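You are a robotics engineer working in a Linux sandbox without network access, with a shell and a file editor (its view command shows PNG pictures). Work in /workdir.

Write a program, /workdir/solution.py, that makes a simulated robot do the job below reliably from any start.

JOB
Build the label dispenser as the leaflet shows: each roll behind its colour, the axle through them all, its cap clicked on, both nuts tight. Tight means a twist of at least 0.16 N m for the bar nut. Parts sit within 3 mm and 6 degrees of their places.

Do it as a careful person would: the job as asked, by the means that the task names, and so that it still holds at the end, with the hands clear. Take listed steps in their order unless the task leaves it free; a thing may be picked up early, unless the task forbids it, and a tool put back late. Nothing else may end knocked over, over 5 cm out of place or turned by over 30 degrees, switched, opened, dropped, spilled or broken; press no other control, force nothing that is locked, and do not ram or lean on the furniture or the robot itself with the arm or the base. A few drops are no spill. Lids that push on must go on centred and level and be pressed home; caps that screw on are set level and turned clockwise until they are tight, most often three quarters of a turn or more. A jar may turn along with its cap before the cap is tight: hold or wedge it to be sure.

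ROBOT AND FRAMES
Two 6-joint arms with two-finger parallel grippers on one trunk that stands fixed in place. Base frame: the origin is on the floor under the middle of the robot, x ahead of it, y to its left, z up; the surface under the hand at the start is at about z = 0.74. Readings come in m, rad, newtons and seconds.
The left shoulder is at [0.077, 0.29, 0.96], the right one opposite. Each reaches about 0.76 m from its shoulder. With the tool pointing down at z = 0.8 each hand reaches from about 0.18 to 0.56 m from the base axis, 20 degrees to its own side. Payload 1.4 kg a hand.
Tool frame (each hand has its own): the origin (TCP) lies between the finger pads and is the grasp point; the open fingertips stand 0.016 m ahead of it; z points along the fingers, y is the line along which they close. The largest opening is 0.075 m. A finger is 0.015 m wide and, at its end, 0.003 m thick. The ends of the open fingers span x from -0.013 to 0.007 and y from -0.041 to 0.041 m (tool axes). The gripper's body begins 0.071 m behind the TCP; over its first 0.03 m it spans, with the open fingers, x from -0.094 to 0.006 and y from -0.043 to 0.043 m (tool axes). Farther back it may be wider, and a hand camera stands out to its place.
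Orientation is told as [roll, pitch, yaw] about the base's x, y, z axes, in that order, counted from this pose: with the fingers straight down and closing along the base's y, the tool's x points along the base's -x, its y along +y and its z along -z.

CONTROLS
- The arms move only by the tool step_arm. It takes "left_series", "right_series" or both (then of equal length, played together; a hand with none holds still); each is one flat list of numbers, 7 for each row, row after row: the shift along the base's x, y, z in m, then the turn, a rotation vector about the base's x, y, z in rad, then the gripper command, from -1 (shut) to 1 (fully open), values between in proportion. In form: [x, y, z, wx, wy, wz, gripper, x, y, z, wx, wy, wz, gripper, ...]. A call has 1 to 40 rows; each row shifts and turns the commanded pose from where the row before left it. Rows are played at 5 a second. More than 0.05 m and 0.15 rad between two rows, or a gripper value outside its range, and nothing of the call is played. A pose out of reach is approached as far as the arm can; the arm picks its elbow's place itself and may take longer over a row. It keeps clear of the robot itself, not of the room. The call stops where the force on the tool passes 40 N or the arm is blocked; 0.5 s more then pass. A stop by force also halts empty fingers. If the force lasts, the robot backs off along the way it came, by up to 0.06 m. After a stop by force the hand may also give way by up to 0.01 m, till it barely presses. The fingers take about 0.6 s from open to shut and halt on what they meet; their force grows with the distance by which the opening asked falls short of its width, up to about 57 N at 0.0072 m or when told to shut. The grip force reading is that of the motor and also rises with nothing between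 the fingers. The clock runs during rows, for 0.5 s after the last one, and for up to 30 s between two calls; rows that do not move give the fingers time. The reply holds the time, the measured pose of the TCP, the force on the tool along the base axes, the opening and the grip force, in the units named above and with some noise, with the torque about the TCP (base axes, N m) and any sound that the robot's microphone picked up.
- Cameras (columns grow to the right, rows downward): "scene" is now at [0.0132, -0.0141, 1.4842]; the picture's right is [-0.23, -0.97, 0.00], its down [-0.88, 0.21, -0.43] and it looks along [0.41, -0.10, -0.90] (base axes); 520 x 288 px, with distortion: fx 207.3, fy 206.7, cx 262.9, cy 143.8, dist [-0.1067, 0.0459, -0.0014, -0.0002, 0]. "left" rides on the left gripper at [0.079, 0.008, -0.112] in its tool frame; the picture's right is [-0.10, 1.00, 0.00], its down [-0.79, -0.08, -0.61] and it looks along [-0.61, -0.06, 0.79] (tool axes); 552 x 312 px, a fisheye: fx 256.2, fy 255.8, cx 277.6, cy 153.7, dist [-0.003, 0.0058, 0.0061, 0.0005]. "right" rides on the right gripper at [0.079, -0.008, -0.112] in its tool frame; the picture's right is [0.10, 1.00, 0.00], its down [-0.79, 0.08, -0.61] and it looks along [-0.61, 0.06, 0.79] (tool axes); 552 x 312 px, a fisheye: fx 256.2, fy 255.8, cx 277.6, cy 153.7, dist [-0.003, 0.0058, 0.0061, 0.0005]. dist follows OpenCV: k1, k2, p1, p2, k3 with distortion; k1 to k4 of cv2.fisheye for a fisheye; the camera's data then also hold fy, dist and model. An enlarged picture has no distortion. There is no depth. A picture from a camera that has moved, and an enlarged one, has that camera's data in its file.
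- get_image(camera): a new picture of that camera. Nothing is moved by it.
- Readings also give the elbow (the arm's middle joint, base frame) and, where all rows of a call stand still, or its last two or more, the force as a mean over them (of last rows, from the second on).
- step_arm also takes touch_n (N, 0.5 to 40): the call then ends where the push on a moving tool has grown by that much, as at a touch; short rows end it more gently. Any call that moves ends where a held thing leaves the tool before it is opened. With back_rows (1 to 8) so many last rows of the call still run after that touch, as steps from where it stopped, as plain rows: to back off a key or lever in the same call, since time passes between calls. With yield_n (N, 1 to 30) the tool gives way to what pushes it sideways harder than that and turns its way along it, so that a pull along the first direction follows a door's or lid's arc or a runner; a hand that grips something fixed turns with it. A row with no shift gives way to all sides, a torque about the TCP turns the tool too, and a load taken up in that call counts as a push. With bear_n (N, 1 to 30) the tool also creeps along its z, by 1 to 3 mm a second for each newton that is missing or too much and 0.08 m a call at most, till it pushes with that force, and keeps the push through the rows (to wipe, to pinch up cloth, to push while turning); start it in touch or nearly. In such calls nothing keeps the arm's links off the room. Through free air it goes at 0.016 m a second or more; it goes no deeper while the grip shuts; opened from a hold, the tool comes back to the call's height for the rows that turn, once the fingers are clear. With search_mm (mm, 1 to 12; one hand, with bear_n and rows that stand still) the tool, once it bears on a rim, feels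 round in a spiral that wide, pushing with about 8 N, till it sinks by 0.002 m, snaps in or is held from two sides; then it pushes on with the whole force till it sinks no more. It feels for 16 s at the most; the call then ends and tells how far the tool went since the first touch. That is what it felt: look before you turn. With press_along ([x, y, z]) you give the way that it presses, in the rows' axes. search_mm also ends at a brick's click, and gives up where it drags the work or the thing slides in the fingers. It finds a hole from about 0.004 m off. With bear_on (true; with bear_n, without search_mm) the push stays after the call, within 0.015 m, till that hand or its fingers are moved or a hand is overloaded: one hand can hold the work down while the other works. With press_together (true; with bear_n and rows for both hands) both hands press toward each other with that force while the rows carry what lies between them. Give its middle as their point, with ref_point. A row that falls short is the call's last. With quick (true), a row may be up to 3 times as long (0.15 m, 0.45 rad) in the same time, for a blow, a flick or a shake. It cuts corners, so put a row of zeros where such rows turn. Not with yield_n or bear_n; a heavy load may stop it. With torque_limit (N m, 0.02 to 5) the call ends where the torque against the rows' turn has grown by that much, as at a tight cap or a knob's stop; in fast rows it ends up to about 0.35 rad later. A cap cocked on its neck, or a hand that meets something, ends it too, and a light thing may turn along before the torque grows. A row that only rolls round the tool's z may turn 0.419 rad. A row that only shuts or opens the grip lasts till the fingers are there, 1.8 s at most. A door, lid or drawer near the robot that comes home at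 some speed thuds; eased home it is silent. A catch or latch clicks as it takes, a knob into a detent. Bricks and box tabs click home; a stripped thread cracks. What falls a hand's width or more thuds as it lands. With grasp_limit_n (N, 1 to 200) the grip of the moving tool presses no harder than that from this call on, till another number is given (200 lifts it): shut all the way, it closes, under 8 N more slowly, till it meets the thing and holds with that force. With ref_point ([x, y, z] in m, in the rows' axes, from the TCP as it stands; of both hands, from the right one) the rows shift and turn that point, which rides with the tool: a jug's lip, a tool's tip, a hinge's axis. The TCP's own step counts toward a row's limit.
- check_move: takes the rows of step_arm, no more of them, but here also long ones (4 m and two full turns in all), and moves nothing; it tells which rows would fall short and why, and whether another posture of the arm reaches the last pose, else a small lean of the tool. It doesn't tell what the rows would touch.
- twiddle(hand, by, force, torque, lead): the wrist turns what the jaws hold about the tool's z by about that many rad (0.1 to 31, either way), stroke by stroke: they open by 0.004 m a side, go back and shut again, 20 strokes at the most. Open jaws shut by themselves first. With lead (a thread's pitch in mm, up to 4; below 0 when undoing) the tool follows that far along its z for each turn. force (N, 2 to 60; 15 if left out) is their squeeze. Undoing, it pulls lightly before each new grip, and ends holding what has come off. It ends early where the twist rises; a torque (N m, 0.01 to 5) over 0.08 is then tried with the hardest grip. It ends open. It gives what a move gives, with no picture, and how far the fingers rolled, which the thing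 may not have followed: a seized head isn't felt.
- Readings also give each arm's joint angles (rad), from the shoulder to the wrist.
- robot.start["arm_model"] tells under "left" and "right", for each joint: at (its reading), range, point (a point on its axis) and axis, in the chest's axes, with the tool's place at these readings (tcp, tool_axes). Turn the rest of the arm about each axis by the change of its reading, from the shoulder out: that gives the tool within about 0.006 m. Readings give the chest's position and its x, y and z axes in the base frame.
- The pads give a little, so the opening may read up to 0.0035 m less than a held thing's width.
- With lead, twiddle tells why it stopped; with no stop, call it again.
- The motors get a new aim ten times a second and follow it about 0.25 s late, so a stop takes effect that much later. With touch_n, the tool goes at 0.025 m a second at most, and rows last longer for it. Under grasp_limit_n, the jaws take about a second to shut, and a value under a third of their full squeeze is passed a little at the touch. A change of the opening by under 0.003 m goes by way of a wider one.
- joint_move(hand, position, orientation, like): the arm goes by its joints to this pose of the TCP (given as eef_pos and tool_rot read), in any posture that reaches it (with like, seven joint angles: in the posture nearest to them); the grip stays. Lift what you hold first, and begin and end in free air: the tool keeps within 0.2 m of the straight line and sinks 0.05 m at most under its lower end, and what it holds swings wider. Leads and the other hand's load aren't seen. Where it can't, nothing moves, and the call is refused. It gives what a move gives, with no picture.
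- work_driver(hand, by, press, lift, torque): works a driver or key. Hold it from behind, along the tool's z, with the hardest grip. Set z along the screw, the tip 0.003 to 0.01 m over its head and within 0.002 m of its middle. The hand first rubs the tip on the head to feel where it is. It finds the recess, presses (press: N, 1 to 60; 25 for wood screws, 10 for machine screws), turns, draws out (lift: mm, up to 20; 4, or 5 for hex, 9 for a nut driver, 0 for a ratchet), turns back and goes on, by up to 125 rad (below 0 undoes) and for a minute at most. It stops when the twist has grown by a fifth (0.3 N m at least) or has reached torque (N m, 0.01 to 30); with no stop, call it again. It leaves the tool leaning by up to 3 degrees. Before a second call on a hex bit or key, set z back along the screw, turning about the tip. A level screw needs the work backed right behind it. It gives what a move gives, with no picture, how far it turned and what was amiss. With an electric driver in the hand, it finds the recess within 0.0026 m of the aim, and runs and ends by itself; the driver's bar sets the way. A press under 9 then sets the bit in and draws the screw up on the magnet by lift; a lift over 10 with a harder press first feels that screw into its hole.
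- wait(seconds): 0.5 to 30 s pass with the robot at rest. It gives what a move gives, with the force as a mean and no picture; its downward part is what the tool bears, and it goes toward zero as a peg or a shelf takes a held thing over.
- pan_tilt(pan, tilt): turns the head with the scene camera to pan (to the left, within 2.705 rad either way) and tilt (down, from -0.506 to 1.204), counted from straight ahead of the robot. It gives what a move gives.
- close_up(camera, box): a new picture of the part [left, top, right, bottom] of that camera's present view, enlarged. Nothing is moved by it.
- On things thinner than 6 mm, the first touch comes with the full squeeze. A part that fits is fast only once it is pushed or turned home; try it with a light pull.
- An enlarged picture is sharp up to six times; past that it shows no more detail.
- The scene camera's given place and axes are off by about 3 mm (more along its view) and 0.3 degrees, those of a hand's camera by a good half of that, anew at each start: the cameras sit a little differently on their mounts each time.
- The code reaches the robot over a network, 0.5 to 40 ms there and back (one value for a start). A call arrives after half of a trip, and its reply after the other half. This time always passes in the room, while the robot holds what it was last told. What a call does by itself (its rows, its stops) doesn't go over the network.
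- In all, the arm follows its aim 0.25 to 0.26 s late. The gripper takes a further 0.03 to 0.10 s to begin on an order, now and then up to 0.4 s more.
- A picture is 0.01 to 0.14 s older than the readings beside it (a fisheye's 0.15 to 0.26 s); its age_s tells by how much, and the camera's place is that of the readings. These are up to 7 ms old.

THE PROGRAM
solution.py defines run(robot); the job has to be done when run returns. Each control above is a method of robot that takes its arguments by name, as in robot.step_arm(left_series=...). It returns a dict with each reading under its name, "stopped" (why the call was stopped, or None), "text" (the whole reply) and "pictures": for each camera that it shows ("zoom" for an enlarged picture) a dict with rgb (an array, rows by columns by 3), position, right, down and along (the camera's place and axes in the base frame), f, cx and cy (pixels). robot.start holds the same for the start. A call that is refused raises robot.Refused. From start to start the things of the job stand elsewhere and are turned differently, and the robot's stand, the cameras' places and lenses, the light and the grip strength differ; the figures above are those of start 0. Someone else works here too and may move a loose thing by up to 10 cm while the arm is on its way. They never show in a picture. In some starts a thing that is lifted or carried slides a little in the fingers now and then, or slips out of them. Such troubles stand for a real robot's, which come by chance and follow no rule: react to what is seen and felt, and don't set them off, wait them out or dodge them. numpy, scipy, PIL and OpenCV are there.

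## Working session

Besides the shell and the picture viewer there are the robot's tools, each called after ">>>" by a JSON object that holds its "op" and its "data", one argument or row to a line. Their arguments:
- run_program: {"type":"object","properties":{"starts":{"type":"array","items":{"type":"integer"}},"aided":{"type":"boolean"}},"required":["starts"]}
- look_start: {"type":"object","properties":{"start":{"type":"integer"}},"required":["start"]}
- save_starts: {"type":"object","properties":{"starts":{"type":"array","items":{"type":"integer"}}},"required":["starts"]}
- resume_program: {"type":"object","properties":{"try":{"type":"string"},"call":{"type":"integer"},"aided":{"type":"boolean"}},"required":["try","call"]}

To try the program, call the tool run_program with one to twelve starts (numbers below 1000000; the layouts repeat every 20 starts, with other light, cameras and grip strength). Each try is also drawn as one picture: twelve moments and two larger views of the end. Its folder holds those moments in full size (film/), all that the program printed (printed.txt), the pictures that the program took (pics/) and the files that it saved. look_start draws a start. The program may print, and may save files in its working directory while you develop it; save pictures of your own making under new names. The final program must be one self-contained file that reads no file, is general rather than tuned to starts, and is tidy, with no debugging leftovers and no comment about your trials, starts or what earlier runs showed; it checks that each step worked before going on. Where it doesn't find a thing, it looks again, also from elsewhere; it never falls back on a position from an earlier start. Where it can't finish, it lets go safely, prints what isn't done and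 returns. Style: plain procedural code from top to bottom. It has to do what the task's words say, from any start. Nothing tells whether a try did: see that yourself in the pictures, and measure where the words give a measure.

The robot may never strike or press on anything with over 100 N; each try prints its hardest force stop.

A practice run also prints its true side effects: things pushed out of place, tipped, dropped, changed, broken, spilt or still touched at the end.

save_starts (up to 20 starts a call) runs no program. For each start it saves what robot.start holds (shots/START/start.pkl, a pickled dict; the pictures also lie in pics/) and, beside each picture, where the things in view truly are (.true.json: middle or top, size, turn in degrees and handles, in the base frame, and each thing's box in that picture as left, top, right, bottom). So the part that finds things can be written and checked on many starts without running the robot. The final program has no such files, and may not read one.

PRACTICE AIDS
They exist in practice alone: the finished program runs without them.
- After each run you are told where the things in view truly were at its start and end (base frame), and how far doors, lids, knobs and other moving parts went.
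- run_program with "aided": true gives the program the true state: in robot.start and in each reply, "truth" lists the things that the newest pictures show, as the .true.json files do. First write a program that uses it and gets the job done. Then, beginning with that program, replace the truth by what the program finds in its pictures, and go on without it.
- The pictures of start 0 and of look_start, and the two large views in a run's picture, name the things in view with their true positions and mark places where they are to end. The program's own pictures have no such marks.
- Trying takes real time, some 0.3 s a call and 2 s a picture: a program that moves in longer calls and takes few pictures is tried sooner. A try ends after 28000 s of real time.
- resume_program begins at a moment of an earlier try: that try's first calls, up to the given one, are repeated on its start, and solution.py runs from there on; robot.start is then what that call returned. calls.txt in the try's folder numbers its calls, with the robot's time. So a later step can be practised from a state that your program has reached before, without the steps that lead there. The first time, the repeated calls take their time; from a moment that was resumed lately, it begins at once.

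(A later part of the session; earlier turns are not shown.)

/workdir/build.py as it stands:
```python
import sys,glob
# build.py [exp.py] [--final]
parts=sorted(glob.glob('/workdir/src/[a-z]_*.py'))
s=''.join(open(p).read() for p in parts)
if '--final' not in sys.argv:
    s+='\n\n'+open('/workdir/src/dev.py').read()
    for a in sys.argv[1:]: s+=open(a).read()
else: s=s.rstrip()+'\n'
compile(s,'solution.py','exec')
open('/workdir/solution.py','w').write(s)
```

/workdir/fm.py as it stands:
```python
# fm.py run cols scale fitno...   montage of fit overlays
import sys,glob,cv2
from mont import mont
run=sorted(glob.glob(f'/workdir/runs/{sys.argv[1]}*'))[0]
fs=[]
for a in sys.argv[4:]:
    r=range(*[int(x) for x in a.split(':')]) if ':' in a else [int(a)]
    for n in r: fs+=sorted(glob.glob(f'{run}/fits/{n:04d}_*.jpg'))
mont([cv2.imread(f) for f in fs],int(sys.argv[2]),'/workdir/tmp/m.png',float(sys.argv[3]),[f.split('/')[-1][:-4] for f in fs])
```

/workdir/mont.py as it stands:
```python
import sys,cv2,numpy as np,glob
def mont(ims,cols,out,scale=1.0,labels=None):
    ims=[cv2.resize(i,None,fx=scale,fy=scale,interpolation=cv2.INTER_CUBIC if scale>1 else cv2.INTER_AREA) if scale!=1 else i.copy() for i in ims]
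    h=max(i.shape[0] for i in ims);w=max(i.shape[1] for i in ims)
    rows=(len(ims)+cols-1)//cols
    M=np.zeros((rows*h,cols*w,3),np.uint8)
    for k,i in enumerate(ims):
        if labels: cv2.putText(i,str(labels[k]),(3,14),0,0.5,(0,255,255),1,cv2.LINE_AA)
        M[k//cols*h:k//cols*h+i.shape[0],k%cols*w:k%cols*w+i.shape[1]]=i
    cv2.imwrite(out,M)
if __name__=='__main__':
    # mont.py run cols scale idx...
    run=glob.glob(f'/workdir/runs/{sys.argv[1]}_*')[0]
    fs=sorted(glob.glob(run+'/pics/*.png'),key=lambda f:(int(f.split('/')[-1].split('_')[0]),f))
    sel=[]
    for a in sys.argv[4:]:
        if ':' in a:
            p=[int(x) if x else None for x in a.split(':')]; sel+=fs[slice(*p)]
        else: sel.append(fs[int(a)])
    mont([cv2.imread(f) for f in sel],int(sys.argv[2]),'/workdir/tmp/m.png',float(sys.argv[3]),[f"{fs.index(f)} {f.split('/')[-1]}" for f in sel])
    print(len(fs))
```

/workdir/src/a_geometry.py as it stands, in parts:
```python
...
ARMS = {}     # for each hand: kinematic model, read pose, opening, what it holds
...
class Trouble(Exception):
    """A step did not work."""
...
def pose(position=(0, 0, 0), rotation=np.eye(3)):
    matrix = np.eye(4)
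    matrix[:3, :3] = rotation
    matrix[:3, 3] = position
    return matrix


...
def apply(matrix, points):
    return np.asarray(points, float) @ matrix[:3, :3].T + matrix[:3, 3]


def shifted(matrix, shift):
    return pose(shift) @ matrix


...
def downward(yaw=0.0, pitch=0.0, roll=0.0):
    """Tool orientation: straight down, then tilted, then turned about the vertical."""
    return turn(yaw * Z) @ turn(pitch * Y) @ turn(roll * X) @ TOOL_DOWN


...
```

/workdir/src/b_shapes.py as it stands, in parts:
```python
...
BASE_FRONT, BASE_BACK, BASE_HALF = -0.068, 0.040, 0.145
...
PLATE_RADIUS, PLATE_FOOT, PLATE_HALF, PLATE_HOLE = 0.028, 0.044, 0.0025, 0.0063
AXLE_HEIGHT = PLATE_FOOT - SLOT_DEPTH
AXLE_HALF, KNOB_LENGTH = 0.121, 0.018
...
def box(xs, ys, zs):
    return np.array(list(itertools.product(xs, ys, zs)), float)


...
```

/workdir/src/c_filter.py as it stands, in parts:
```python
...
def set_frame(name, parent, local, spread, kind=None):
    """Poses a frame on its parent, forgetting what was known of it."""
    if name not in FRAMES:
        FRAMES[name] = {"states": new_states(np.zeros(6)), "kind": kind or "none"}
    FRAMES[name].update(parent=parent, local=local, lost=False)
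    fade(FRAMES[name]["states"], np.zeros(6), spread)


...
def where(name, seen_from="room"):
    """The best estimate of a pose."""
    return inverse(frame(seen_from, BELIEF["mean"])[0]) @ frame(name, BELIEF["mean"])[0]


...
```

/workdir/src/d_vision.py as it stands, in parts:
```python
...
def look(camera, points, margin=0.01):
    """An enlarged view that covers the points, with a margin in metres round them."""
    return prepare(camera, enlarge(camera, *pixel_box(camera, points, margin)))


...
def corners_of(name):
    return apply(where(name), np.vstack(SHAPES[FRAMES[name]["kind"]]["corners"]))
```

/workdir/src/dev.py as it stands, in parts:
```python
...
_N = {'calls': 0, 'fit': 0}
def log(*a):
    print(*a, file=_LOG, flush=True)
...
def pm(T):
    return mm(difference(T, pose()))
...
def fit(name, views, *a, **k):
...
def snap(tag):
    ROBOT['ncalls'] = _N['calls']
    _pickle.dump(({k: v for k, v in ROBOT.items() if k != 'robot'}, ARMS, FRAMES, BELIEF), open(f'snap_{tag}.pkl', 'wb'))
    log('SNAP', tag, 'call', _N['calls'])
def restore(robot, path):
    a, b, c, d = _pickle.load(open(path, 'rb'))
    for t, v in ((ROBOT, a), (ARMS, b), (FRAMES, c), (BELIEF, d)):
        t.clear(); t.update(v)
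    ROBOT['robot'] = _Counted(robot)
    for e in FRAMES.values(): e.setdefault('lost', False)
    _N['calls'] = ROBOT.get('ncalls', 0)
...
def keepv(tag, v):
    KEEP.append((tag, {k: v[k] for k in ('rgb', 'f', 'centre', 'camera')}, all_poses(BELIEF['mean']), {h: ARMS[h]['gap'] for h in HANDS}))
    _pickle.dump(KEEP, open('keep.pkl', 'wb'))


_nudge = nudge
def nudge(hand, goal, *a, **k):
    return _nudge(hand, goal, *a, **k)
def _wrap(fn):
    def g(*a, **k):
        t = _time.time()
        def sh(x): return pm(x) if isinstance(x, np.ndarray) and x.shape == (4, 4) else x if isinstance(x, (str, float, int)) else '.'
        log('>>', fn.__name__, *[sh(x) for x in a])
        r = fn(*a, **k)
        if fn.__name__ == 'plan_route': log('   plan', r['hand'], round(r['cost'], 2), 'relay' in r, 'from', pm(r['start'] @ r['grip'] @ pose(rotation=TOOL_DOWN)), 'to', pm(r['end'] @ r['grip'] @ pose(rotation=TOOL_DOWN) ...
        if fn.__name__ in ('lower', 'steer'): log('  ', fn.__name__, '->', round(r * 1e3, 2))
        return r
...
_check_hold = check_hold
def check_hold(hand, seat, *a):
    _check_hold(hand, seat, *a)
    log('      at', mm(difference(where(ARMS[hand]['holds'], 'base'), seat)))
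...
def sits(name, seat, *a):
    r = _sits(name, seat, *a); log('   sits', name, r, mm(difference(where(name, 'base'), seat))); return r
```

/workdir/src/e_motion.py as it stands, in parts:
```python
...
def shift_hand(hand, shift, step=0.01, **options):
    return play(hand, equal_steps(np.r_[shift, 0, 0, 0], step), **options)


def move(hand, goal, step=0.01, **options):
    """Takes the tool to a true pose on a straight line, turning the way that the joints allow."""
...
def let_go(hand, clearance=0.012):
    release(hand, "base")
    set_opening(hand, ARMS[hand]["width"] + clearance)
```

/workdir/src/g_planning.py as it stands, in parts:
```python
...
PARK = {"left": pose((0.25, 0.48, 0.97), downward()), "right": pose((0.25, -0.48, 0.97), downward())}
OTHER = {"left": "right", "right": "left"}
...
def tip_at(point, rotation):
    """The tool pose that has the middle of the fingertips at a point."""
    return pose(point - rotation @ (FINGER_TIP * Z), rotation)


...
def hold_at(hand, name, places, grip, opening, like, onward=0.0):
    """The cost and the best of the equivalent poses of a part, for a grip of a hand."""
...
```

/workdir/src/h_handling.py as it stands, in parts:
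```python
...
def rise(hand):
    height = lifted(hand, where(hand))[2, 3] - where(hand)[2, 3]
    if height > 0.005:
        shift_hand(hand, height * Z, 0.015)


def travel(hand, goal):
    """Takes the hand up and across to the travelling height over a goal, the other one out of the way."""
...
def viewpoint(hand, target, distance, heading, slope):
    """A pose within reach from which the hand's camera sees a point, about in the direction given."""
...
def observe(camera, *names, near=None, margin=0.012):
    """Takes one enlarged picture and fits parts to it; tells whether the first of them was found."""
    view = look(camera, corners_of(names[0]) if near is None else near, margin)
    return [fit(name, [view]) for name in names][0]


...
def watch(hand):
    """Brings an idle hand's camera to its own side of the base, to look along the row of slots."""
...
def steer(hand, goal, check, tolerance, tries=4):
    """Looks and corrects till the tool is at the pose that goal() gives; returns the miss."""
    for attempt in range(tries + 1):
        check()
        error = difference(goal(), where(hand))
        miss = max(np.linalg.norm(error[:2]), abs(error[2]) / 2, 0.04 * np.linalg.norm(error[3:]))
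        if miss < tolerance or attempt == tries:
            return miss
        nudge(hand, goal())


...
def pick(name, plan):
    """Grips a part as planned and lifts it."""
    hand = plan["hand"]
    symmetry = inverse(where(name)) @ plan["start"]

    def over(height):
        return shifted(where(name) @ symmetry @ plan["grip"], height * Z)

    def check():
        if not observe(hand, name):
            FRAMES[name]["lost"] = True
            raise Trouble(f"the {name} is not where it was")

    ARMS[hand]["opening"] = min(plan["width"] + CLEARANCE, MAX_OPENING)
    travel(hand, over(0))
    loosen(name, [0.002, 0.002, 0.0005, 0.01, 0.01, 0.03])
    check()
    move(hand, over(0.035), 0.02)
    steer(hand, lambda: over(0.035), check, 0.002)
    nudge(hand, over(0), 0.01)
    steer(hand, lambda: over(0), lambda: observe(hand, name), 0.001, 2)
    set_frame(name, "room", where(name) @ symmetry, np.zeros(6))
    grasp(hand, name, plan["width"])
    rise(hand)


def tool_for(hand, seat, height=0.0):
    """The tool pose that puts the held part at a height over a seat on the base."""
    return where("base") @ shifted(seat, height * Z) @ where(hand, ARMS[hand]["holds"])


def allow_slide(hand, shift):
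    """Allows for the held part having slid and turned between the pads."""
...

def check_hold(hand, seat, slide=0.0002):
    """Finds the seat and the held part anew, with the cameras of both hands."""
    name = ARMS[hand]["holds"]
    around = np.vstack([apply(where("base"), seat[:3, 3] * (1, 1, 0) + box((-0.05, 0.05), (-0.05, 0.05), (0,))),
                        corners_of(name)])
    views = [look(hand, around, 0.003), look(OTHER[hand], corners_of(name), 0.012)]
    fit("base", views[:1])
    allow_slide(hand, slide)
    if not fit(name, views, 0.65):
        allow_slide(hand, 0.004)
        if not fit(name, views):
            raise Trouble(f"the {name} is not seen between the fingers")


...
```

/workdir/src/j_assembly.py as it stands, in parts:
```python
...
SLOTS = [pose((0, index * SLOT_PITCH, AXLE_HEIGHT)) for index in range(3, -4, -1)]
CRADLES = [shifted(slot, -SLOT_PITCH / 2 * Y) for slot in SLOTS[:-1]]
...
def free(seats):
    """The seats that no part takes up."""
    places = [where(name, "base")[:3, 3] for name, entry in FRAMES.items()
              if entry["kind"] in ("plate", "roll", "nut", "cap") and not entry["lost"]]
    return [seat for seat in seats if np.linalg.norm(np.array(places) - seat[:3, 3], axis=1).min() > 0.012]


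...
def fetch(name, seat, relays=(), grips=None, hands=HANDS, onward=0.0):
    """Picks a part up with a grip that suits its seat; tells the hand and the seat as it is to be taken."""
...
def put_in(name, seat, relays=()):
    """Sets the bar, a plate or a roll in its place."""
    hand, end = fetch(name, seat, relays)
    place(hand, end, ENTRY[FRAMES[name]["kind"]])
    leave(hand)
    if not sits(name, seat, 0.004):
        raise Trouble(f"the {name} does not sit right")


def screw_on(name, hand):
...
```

```bash
cd /workdir; L=runs/018_start3/log.txt; awk '/>> put_in red/,0' $L | cut -c1-170 | grep -v "fit.* base" | tail -62; grep "^T " runs/014_start3/log.txt | tail -22 | cut -c1-150
```

```text
#710 t=793.0 step_arm right n=2 d=[0. 0. 0. 0. 0. 0.] {'grasp_limit_n': 200} p [0.2791, -0.3865, 0.7853] F [2.7, -0.3, 0.7] M [0.05, 0.08, -0.01] gap 0.0526 
#711 t=795.1 step_arm right n=8 d=[ 0.    0.   93.35  0.    0.    0.  ]  p [0.2787, -0.3866, 0.8767] F [1.3, -0.1, -2.4] M [0.03, -0.06, -0.05] gap 0.0526 
>> place right [ -0.01  85.03  30.04  -0.   -15.    -0.  ] 0.055
#712 t=796.0 step_arm left n=2 d=[0.   0.   8.11 0.   0.   0.  ]  p [0.3336, 0.0719, 0.8599] F [0.3, -0.2, -1.2] M [-0.03, -0.02, 0.0] gap 0.0166 
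#713 t=799.3 step_arm left n=14 d=[-93.4  406.54 109.47  -2.18  13.     0.84]  p [0.2395, 0.4765, 0.9716] F [0.1, 0.2, -0.4] M [0.01, -0.03, 0.04] gap 0.0166 
#714 t=803.8 step_arm right n=20 d=[ 47.91 466.57   1.3    0.32 -30.08   0.11]  p [0.3277, 0.0805, 0.8802] F [-2.3, -4.7, -2.2] M [0.08, 0.0, -0.02] gap 0.0526 
>> watch left
#715 t=806.8 step_arm left n=11 d=[ 129.94 -207.39   -5.09  -17.15  -43.65  -56.65]  p [0.3691, 0.2726, 0.966] F [-2.0, -0.7, -1.3] M [0.02, -0.04, 0.01] gap 0.0749 
   fit405 red roll ['r', 'l'] ok 0.67 230 1.75 moved [ 0.6 -0.6 -0.3 -0.2 -0.  -0.4]
      at [ 2.02 -0.2  68.62 -1.08  0.51  0.19]
#719 t=808.3 step_arm right n=2 d=[-1.83 -0.72 -7.11  0.75 -0.54 -0.05]  p [0.3247, 0.0785, 0.8705] F [-0.5, -0.9, -1.6] M [0.0, 0.0, 0.06] gap 0.0526 
>> steer right . . 0.0006
   fit407 red roll ['r', 'l'] ok 0.839 230 1.68 moved [-0.  0. -0. -0. -0. -0.]
      at [ 0.06 -3.22 58.67 -1.14  0.36 -0.14]
#722 t=809.8 step_arm right n=3 d=[-0.02  3.08 -0.84  1.13 -0.38  0.14]  p [0.3245, 0.0812, 0.8707] F [1.9, 4.5, -0.3] M [-0.08, 0.0, -0.04] gap 0.0526 
   fit409 red roll ['r', 'l'] ok 0.825 229 1.5 moved [-0.  -0.   0.   0.1 -0.   0. ]
      at [-0.49 -0.13 58.67 -0.03 -0.33  0.13]
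   steer -> 0.53
>> lower right [ -0.01  85.03  30.04  -0.   -15.    -0.  ] 0.055
#725 t=811.2 step_arm right n=3 d=[ 0.  0. -4.  0.  0.  0.]  p [0.325, 0.0815, 0.8682] F [0.0, -0.6, -0.2] M [-0.02, 0.0, 0.01] gap 0.0526 
   fit411 red roll ['r', 'l'] ok 0.808 229 1.29 moved [-0.   0.   0.   0.1  0.   0. ]
      at [-0.16  0.54 56.94  0.24 -0.42  0.13]
#728 t=812.8 step_arm right n=3 d=[ 0.  0. -4.  0.  0.  0.]  p [0.3245, 0.0816, 0.8653] F [0.3, 0.3, 1.5] M [-0.03, -0.01, -0.01] gap 0.0526 
   fit413 red roll ['r', 'l'] ok 0.899 228 1.07 moved [-0. -0.  0. -0.  0. -0.]
      at [-0.24  0.62 54.18  0.29 -0.53  0.13]
#731 t=814.3 step_arm right n=3 d=[ 0.  0. -4.  0.  0.  0.]  p [0.3246, 0.0824, 0.8616] F [-0.7, -1.8, 0.5] M [-0.01, 0.05, -0.02] gap 0.0526 
   fit415 red roll ['r', 'l'] ok 0.849 218 1.4 moved [ 0.   0.  -0.  -0.1  0.  -0. ]
      at [ 0.02  1.36 51.29  0.17 -0.57  0.12]
#734 t=815.7 step_arm right n=3 d=[ 0.   -1.34 -4.   -0.16  0.58 -0.12]  p [0.3249, 0.0811, 0.8571] F [1.0, 2.6, 1.0] M [-0.03, 0.03, 0.05] gap 0.0526 
   fit417 red roll ['r', 'l'] ok 0.856 208 1.44 moved [-0.  -0.1  0.1  0.1 -0.   0. ]
      at [-1.4   0.44 46.14  0.08 -0.18  0.2 ]
#737 t=817.8 step_arm right n=6 d=[  1.38  -0.45 -12.    -0.08   0.18  -0.2 ]  p [0.3257, 0.0804, 0.8452] F [-0.4, -0.4, 1.8] M [-0.02, 0.03, 0.0] gap 0.0526 
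   fit419 red roll ['r', 'l'] ok 0.853 184 1.3 moved [ 0.   0.  -0.  -0.1  0.  -0. ]
      at [-0.65 -0.05 34.74  0.   -0.11  0.11]
#740 t=819.9 step_arm right n=6 d=[  0.   0. -12.   0.   0.   0.]  p [0.3261, 0.0803, 0.8328] F [-0.4, -1.2, 2.1] M [-0.01, -0.01, -0.02] gap 0.0526 
   fit421 red roll ['r', 'l'] ok 0.875 160 1.11 moved [-0.  -0.   0.1  0.1 -0.   0. ]
      at [-0.38 -1.25 22.03 -0.21 -0.02 -0.02]
#743 t=822.0 step_arm right n=6 d=[  0.4    1.22 -12.     0.21   0.02   0.02]  p [0.3266, 0.0821, 0.8217] F [0.5, 0.1, 1.7] M [-0.04, 0.01, 0.01] gap 0.0526 
   fit423 red roll ['r', 'l'] ok 0.86 136 2.11 moved [-0.  -0.2  0.2  0.  -0.1  0. ]
      at [ 0.87  0.56 10.91 -0.1  -0.28 -0.02]
#746 t=823.4 step_arm right n=3 d=[-0.85 -0.56 -4.91  0.1   0.28  0.02]  p [0.326, 0.0812, 0.8158] F [-0.4, 0.6, 1.2] M [-0.04, -0.01, 0.04] gap 0.0526 
   fit425 red roll ['r', 'l'] ok 0.829 117 1.81 moved [-0.1 -0.2  0.2  0.  -0.1  0. ]
      at [-0.04 -1.31  4.7   0.24  0.2  -0.13]
#749 t=824.9 step_arm right n=3 d=[ 0.06  1.34 -4.   -0.25 -0.2   0.13]  p [0.3259, 0.0819, 0.8114] F [-2.5, -5.0, 1.1] M [-0.01, -0.01, -0.01] gap 0.0526 
   fit427 red roll ['r', 'l'] ok 0.899 89 1.11 moved [-0.  -0.1  0.1 -0.3  0.  -0.1]
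      at [ 0.15 -0.83  0.44 -0.26  0.32 -0.13]
#752 t=826.4 step_arm right n=3 d=[-0.16  0.8  -4.    0.26 -0.33  0.13]  p [0.3258, 0.0817, 0.8105] F [-0.8, 1.8, 7.2] M [-0.01, 0.07, 0.04] gap 0.0526 
   fit429 red roll ['r', 'l'] ok 0.854 89 0.552 moved [-0.  -0.1  0.   0.   0.   0. ]
      at [ 0.07  0.29  0.55 -0.24 -0.37 -0.06]
#755 t=827.9 step_arm right n=3 d=[ 0.  0. -4.  0.  0.  0.]  p [0.3264, 0.0814, 0.8095] F [-0.7, 2.3, 12.4] M [0.06, 0.03, 0.06] gap 0.0526 
   fit431 red roll ['r', 'l'] ok 0.841 88 0.805 moved [-0.  -0.1  0.1  0.1 -0.   0. ]
      at [ 0.13  0.86  0.67 -0.06 -0.85  0.01]
   lower -> 5.9
#758 t=829.1 step_arm right n=2 d=[0.  0.  3.9 0.  0.  0. ]  p [0.326, 0.0818, 0.8104] F [-1.6, -2.1, 5.6] M [0.02, -0.13, 0.03] gap 0.0526 
>> leave right
#759 t=830.2 step_arm right n=2 d=[0. 0. 0. 0. 0. 0.]  p [0.3265, 0.0822, 0.8095] F [-1.3, -1.1, 3.2] M [-0.06, 0.04, -0.03] gap 0.0644 
#760 t=832.0 step_arm right n=6 d=[ 0.    0.   63.51  0.    0.    0.  ]  p [0.3267, 0.0832, 0.8685] F [1.5, 2.4, -0.6] M [0.05, -0.06, -0.02] gap 0.0644 
   fit433 red roll ['r'] ok 0.981 52 1.31 moved [-0.8 -0.7 -0.8 -0.  -0.   0.1]
   sits red roll True [  0.18  -0.05   0.83   0.08 -16.03   0.09]
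SNAP red call 761
>> put_in orange roll [ 0. 51. 30.  0.  0.  0.] .
>> plan_route orange roll [ 0. 51. 30.  0.  0.  0.] . . . 0.0
T 20 10 [ 2.72  0.45  2.21 -0.16 -0.05 -3.24] [0.0, -0.03, 0.16] [-2.78, 2.53, 2.49] 16.6 0.023 None
T 20 12 [ 2.52  0.45  2.16 -0.38 -0.07 -3.41] [0.09, -0.01, 0.16] [-0.55, 0.41, 2.08] 17.0 0.023 None
T 20 14 [ 2.89  0.11  2.64 -0.25  0.09 -3.02] [-0.07, 0.01, 0.13] [1.01, -0.23, 2.48] 17.4 0.023 None
T 20 16 [ 2.13  1.29  2.66 -0.23  0.23 -3.25] [-0.02, -0.07, 0.15] [0.74, -0.79, 1.08] 15.6 0.023 None
T 20 18 [ 2.83 -0.12  2.5  -0.24  0.32 -3.31] [-0.02, 0.02, 0.16] [3.86, -1.82, 0.14] 17.7 0.023 None
T 20 20 [ 2.71 -0.15  2.77 -0.1   0.17 -3.15] [0.01, -0.12, 0.1] [2.92, -2.37, -0.13] 17.2 0.023 None
T 20 22 [ 2.63  0.48  3.18 -0.17  0.41 -3.15] [-0.03, 0.14, 0.18] [2.86, -1.15, -0.36] 16.3 0.023 None
T 20 24 [ 2.19 -0.15  2.82 -0.03  0.29 -3.03] [-0.01, 0.02, 0.15] [2.76, -2.83, -0.05] 17.1 0.023 None
T 20 26 [ 2.17 -0.16  2.81  0.01  0.56 -3.14] [0.0, 0.12, 0.17] [3.4, -2.4, -0.31] 17.0 0.023 None
T 20 28 [ 2.74 -0.07  3.36  0.29  0.39 -2.9 ] [-0.12, -0.08, 0.15] [0.82, -1.46, -0.12] 16.4 0.023 None
T 35 0 [ 2.7  -1.12  3.02 -0.47 -0.46 -3.79] [0.19, 0.17, 0.25] [0.59, -1.34, -0.11] 32.8 0.0227 None
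T 35 2 [ 2.66 -0.77  3.05 -0.65 -0.25 -3.78] [-0.01, -0.14, 0.31] [-2.4, 1.69, -0.76] 34.0 0.023 None
T 35 4 [ 1.51 -1.22  2.77 -0.5   0.13 -3.94] [0.2, 0.12, 0.26] [-3.06, 1.12, -2.64] 33.0 0.0227 None
T 35 6 [-1.13 -0.97  2.56 -0.68  0.62 -4.16] [0.1, 0.08, 0.37] [-0.63, 1.59, -0.43] 32.6 0.0227 None
T 35 8 [-1.65  0.18  2.81 -0.48  1.24 -3.87] [-0.04, 0.08, 0.28] [-1.26, 3.22, 2.08] 33.2 0.0227 None
T 35 10 [-4.33  2.12  2.61  0.16  1.7  -2.85] [0.16, -0.05, 0.2] [2.0, -0.99, 2.87] 32.9 0.022 None
T 200 0 [ 2.75 -1.31  3.   -0.59 -0.49 -4.88] [0.17, 0.21, 0.45] [-2.22, -0.18, -0.36] 57.0 0.0227 None
T 200 2 [ 2.02 -1.44  2.77 -0.89 -0.49 -5.78] [0.14, -0.01, 0.59] [-5.01, 2.01, -0.19] 56.9 0.0227 None
T 200 4 [ 3.38  0.44  2.73 -0.47 -0.6  -5.36] [-0.07, 0.13, 0.57] [-4.19, 3.0, -0.22] 57.2 0.0227 None
T 200 6 [ 0.96 -0.29  2.45 -0.57  0.07 -5.13] [0.24, 0.01, 0.53] [-1.64, 0.78, 0.1] 57.4 0.0227 None
T 200 8 [ 3.06  0.68  2.71 -0.57 -0.29 -5.75] [0.02, 0.08, 0.57] [-1.35, 2.26, 0.76] 56.9 0.0227 None
T 200 10 [ 0.91  1.04  2.42 -0.5   0.52 -5.53] [0.08, -0.09, 0.57] [-1.25, 2.02, 0.68] 56.7 0.0227 None
```

```bash
cd /workdir; python3 fm.py 018 3 1.0 319 340 341 343
```

```text
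(no output)
```

View /workdir/tmp/m.png

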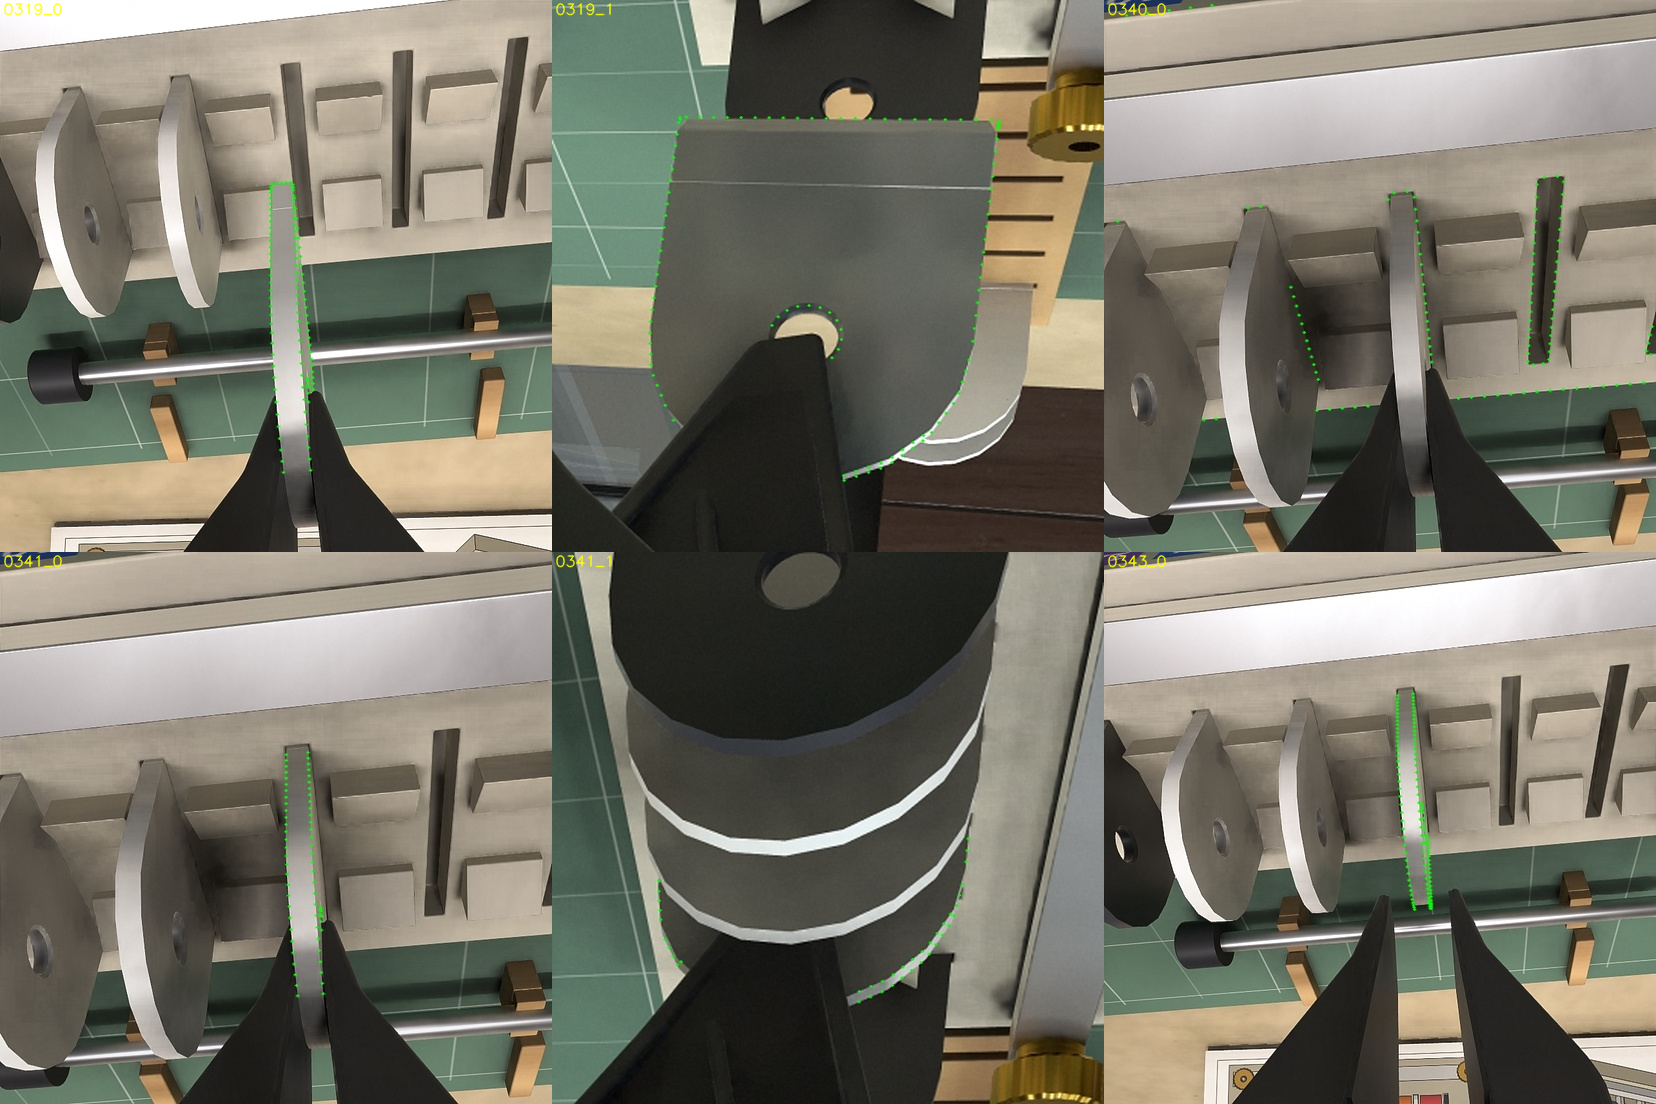

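```bash
cd /workdir; python3 - <<'EOF'
p='/workdir/src/h_handling.py'; s=open(p).read()
a=s.index('def check_hold')
s=s[:a]+'''def check_hold(hand, seat, thorough=False):
    """Finds the seat and the held part anew; in doubt, with the cameras of both hands."""
    name = ARMS[hand]["holds"]
    around = apply(where("base"), seat[:3, 3] * (1, 1, 0) + box((-0.07, 0.045), (-0.05, 0.05), (0,)))
    view = look(hand, np.vstack([around, corners_of(name)]), 0.003)
    fit("base", [view])
    if thorough or not fit(name, [view], 0.65):
        allow_slide(hand, 0.003)
        if not fit(name, [view, look(OTHER[hand], corners_of(name), 0.015)]):
            raise Trouble(f"the {name} is not seen between the fingers")


def height_over(name, seat):
    return where(name, "base")[2, 3] - seat[2, 3]


def feel_along(hand, direction, distance, give, step=0.004):
    """Moves till the hand lags its command by the give; tells the lag, or 0 if the way was free."""
    start, lag = ARMS[hand]["read"][:3, 3], 0.0
    while lag < give:
        before = ARMS[hand]["read"][:3, 3]
        if (before - start) @ direction > distance - 0.001:
            return 0.0
        length = min(step, distance - (before - start) @ direction + 0.002)
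        shift_hand(hand, length * direction, 0.003)
        lag = max(0.0, 0.9 * lag + length - (ARMS[hand]["read"][:3, 3] - before) @ direction)
    return lag


def place(hand, seat, entry):
    """Sets the held part on a seat of the base, steering it in from the height of the entry."""
    name = ARMS[hand]["holds"]
    travel(hand, tool_for(hand, seat))
    watch(OTHER[hand])
    for aside in (0, 0, 0.001, -0.001):
        aim = shifted(seat, aside * Y)
        check_hold(hand, seat, thorough=True)
        move(hand, tool_for(hand, aim, entry + 0.007), 0.02)
        steer(hand, lambda: tool_for(hand, aim, entry + 0.003), lambda: check_hold(hand, seat), 0.0008, 3)
        lag = 0.0
        if entry > 0.03:
            lag = feel_along(hand, -Z, entry - 0.02, 0.0055, 0.006)
            if not lag:
                steer(hand, lambda: tool_for(hand, aim, 0.02), lambda: check_hold(hand, seat), 0.0015, 1)
        lag = lag or feel_along(hand, -Z, height_over(name, seat) + 0.006, 0.0055)
        check_hold(hand, seat)
        if height_over(name, seat) < 0.004:
            shift_hand(hand, max(lag - 0.002, 0) * Z)
            return
        shift_hand(hand, (entry + 0.025 - height_over(name, seat) + lag) * Z)
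    raise Trouble(f"the {name} does not go into its seat")
'''
s=s.replace('''    move(hand, over(0.035), 0.02)
    steer(hand, lambda: over(0.035), check, 0.002)
    nudge(hand, over(0), 0.01)
    steer(hand, lambda: over(0), lambda: observe(hand, name), 0.001, 2)''','''    move(hand, over(0.03), 0.02)
    steer(hand, lambda: over(0.03), check, 0.003)
    nudge(hand, over(0), 0.01)
    steer(hand, lambda: over(0), lambda: observe(hand, name), 0.0015, 2)''')
open(p,'w').write(s)

p='/workdir/src/j_assembly.py'; s=open(p).read()
s=s.replace('''        raise Trouble(f"the {name} does not sit right")
''','''        raise Trouble(f"the {name} does not sit right")
    set_frame(name, "base", end, [0.0005, 0.001, 0.0005, 0.02, 0.005, 0.01])
''')
s+='''

def check_axle():
    """Finds the held axle's front half and the base in the scene camera and the left one."""
    base = where("base")
    points = np.vstack([apply(base, box((BASE_FRONT, BASE_BACK), (-BASE_HALF, -0.09), (0,))),
                        apply(where("axle"), [(0, -0.03, 0), (0, AXLE_HALF, 0)])])
    views = [look(camera, points) for camera in ("scene", "left")]
    for view in views:
        fit("base", [view])
    allow_slide("right", 0.001)
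    if not fit("axle", views):
        raise Trouble("the axle is not seen between the fingers")


def start_axle():
    """Feeds the axle in from the right, as far as the hand that holds its shaft can go."""
    before = shifted(SLOTS[-1], -(AXLE_HALF + 0.008) * Y)
    seat = fetch("axle", before, hands=["right"], onward=0.135)[1]
    travel("right", tool_for("right", seat))
    travel("left", viewpoint("left", apply(where("base"), (0, -0.15, AXLE_HEIGHT)), 0.33, -0.5, 0.5))
    observe("left", "base")
    move("right", tool_for("right", shifted(seat, -0.008 * Y), 0.004), 0.02)
    steer("right", lambda: tool_for("right", seat), check_axle, 0.001)
    lag = feel_along("right", where("base")[:3, 1], 0.135, 0.01, 0.008)
    log("AXLE", lag, pm(where("axle", "base")))
    let_go("right")
    rise("right")


def push_knob():
    """Pushes the axle home with the shut fingers of the right hand, and leaves them on its knob."""
    grip = tip_at((0, -AXLE_HALF - 0.012, -0.005), downward(0, 0, 0.15))
    start = where("base") @ pose((0, where("axle", "base")[1, 3], AXLE_HEIGHT))
    onward = AXLE_SEAT[1, 3] - where("axle", "base")[1, 3] + 0.006
    start = hold_at("right", "axle", [start], grip, 0, PARK["right"], onward)[1]
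    if start is None:
        raise Trouble("the right hand does not reach the axle's knob")
    ARMS["right"]["opening"] = 0
    travel("right", start @ grip)
    move("right", start @ grip, 0.015)
    nudge("right", start @ grip)
    lag = feel_along("right", where("base")[:3, 1], onward + 0.015, 0.008, 0.006)
    set_frame("axle", "base", AXLE_SEAT, [0.0005, 0.004, 0.0005, 0.003, 0, 0.003])
    log("KNOB", lag, pm(where("right", "base")))
'''
s=s.replace('''ENTRY =''','''AXLE_SEAT = shifted(SLOTS[-1], (AXLE_HALF - KNOB_LENGTH - PLATE_HALF) * Y)
ENTRY =''')
open(p,'w').write(s)
p='/workdir/src/dev.py'; s=open(p).read()
s=s.replace("'lower', 'steer'","'feel_along', 'steer'").replace("def check_hold(hand, seat, *a):\n    _check_hold(hand, seat, *a)","def check_hold(hand, seat, *a, **k):\n    _check_hold(hand, seat, *a, **k)")
s=s.replace("""        if miss < tol""","""        if miss < tol""")
s=s.replace("""def nudge(hand, goal, *a, **k):
""","""def nudge(hand, goal, *a, **k):
""")
s=s.replace("""log('SNAP', tag, 'call', _N['calls'])""","""log('SNAP', tag, 'call', _N['calls'], 'wall', round(_time.time() - _T0), 'cpu', round(_time.process_time()))""").replace("_N = {","_T0 = _time.time()\n_N = {")
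open(p,'w').write(s)
EOF
cat > exp10.py <<'EOF'


def run(robot):
    restore(robot,'/workdir/runs/018_start3/snap_red.pkl')
    order=(('plate 2',6),('plate 5',0),('plate 1',5),('plate 3',4),('plate 4',3),('plate 6',2),('plate 7',1))
    for name,k in order: set_frame(name,'base',SLOTS[k],[0.0005,0.001,0.003,0.02,0.005,0.01])
    v=look('right',corners_of('base'),0); keepv('side',v); fit('base',[v])
    for name,k in order: fit(name,[v]); sits(name,SLOTS[k])
    for name,k in order: set_frame(name,'base',SLOTS[k],[0.0005,0.001,0.0005,0.02,0.005,0.01])
    for i,c in list(enumerate('red orange yellow green blue purple'.split()))[1:]:
        put_in(c+' roll',CRADLES[i],CRADLES); snap(c)
    start_axle(); snap('half')
    push_knob(); snap('knob')
    keepv('end',look('scene',corners_of('base'),0.01)); keepv('end',look('left',corners_of('base'),0.01)); keepv('end',look('right',corners_of('base'),0.01))
EOF
python3 build.py exp10.py
```

```text
(no output)
```

>>> {"op": "resume_program", "data": {
  "try": "018_start3",
  "call": 761,
  "aided": true
}}

```text
start 3: the program ran to its end; ended at 1106 s after 259 calls; force stops 0; side effects: ld axle is still touched; picture: runs/019_start3/film.png
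truly, at the start (base frame, m): end plate middle [0.307, 0.332, 0.787], turned -90.0 degrees; divider middle [0.307, 0.406, 0.787], turned -90.0 degrees; divider middle [0.307, 0.184, 0.787], turned -90.0 degrees; divider middle [0.307, 0.295, 0.787], turned -90.0 degrees; divider middle [0.307, 0.369, 0.787], turned -90.0 degrees; divider middle [0.307, 0.258, 0.787], turned -90.0 degrees; end plate middle [0.307, 0.221, 0.787], turned -90.0 degrees; red label roll middle [0.282, -0.375, 0.779], turned -51.0 degrees; orange label roll middle [0.397, -0.215, 0.779], turned -51.0 degrees; yellow label roll middle [0.282, -0.295, 0.779], turned -51.0 degrees; green label roll middle [0.282, -0.215, 0.779], turned -51.0 degrees; blue label roll middle [0.397, -0.375, 0.779], turned -51.0 degrees; purple label roll middle [0.397, -0.295, 0.779], turned -51.0 degrees; axle middle [0.417, -0.004, 0.768], turned -19.0 degrees; guide bar middle [0.469, 0.0, 0.765], turned -90.0 degrees; axle cap middle [0.432, 0.16, 0.759], turned 33.0 degrees
truly, at the end (base frame, m): end plate middle [0.333, 0.102, 0.793], turned -90.0 degrees; divider middle [0.332, 0.07, 0.793], turned -90.0 degrees; divider middle [0.332, -0.066, 0.793], turned -90.0 degrees; divider middle [0.332, 0.002, 0.794], turned -90.0 degrees; divider middle [0.332, 0.038, 0.794], turned -90.0 degrees; divider middle [0.332, -0.032, 0.793], turned -90.0 degrees; end plate middle [0.332, -0.099, 0.793], turned -90.0 degrees; red label roll middle [0.332, 0.086, 0.801], turned -1.0 degrees; orange label roll middle [0.332, 0.055, 0.801], turned -31.0 degrees; yellow label roll middle [0.332, 0.019, 0.801], turned -1.0 degrees; green label roll middle [0.332, -0.015, 0.801], turned 0.0 degrees; blue label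 roll middle [0.332, -0.049, 0.801], turned 0.0 degrees; purple label roll middle [0.332, -0.082, 0.801], turned -17.0 degrees; axle middle [0.332, -0.077, 0.801], turned -100.0 degrees; guide bar middle [0.28, 0.001, 0.779], turned -90.0 degrees; axle cap middle [0.432, 0.16, 0.759], turned 33.0 degrees
```

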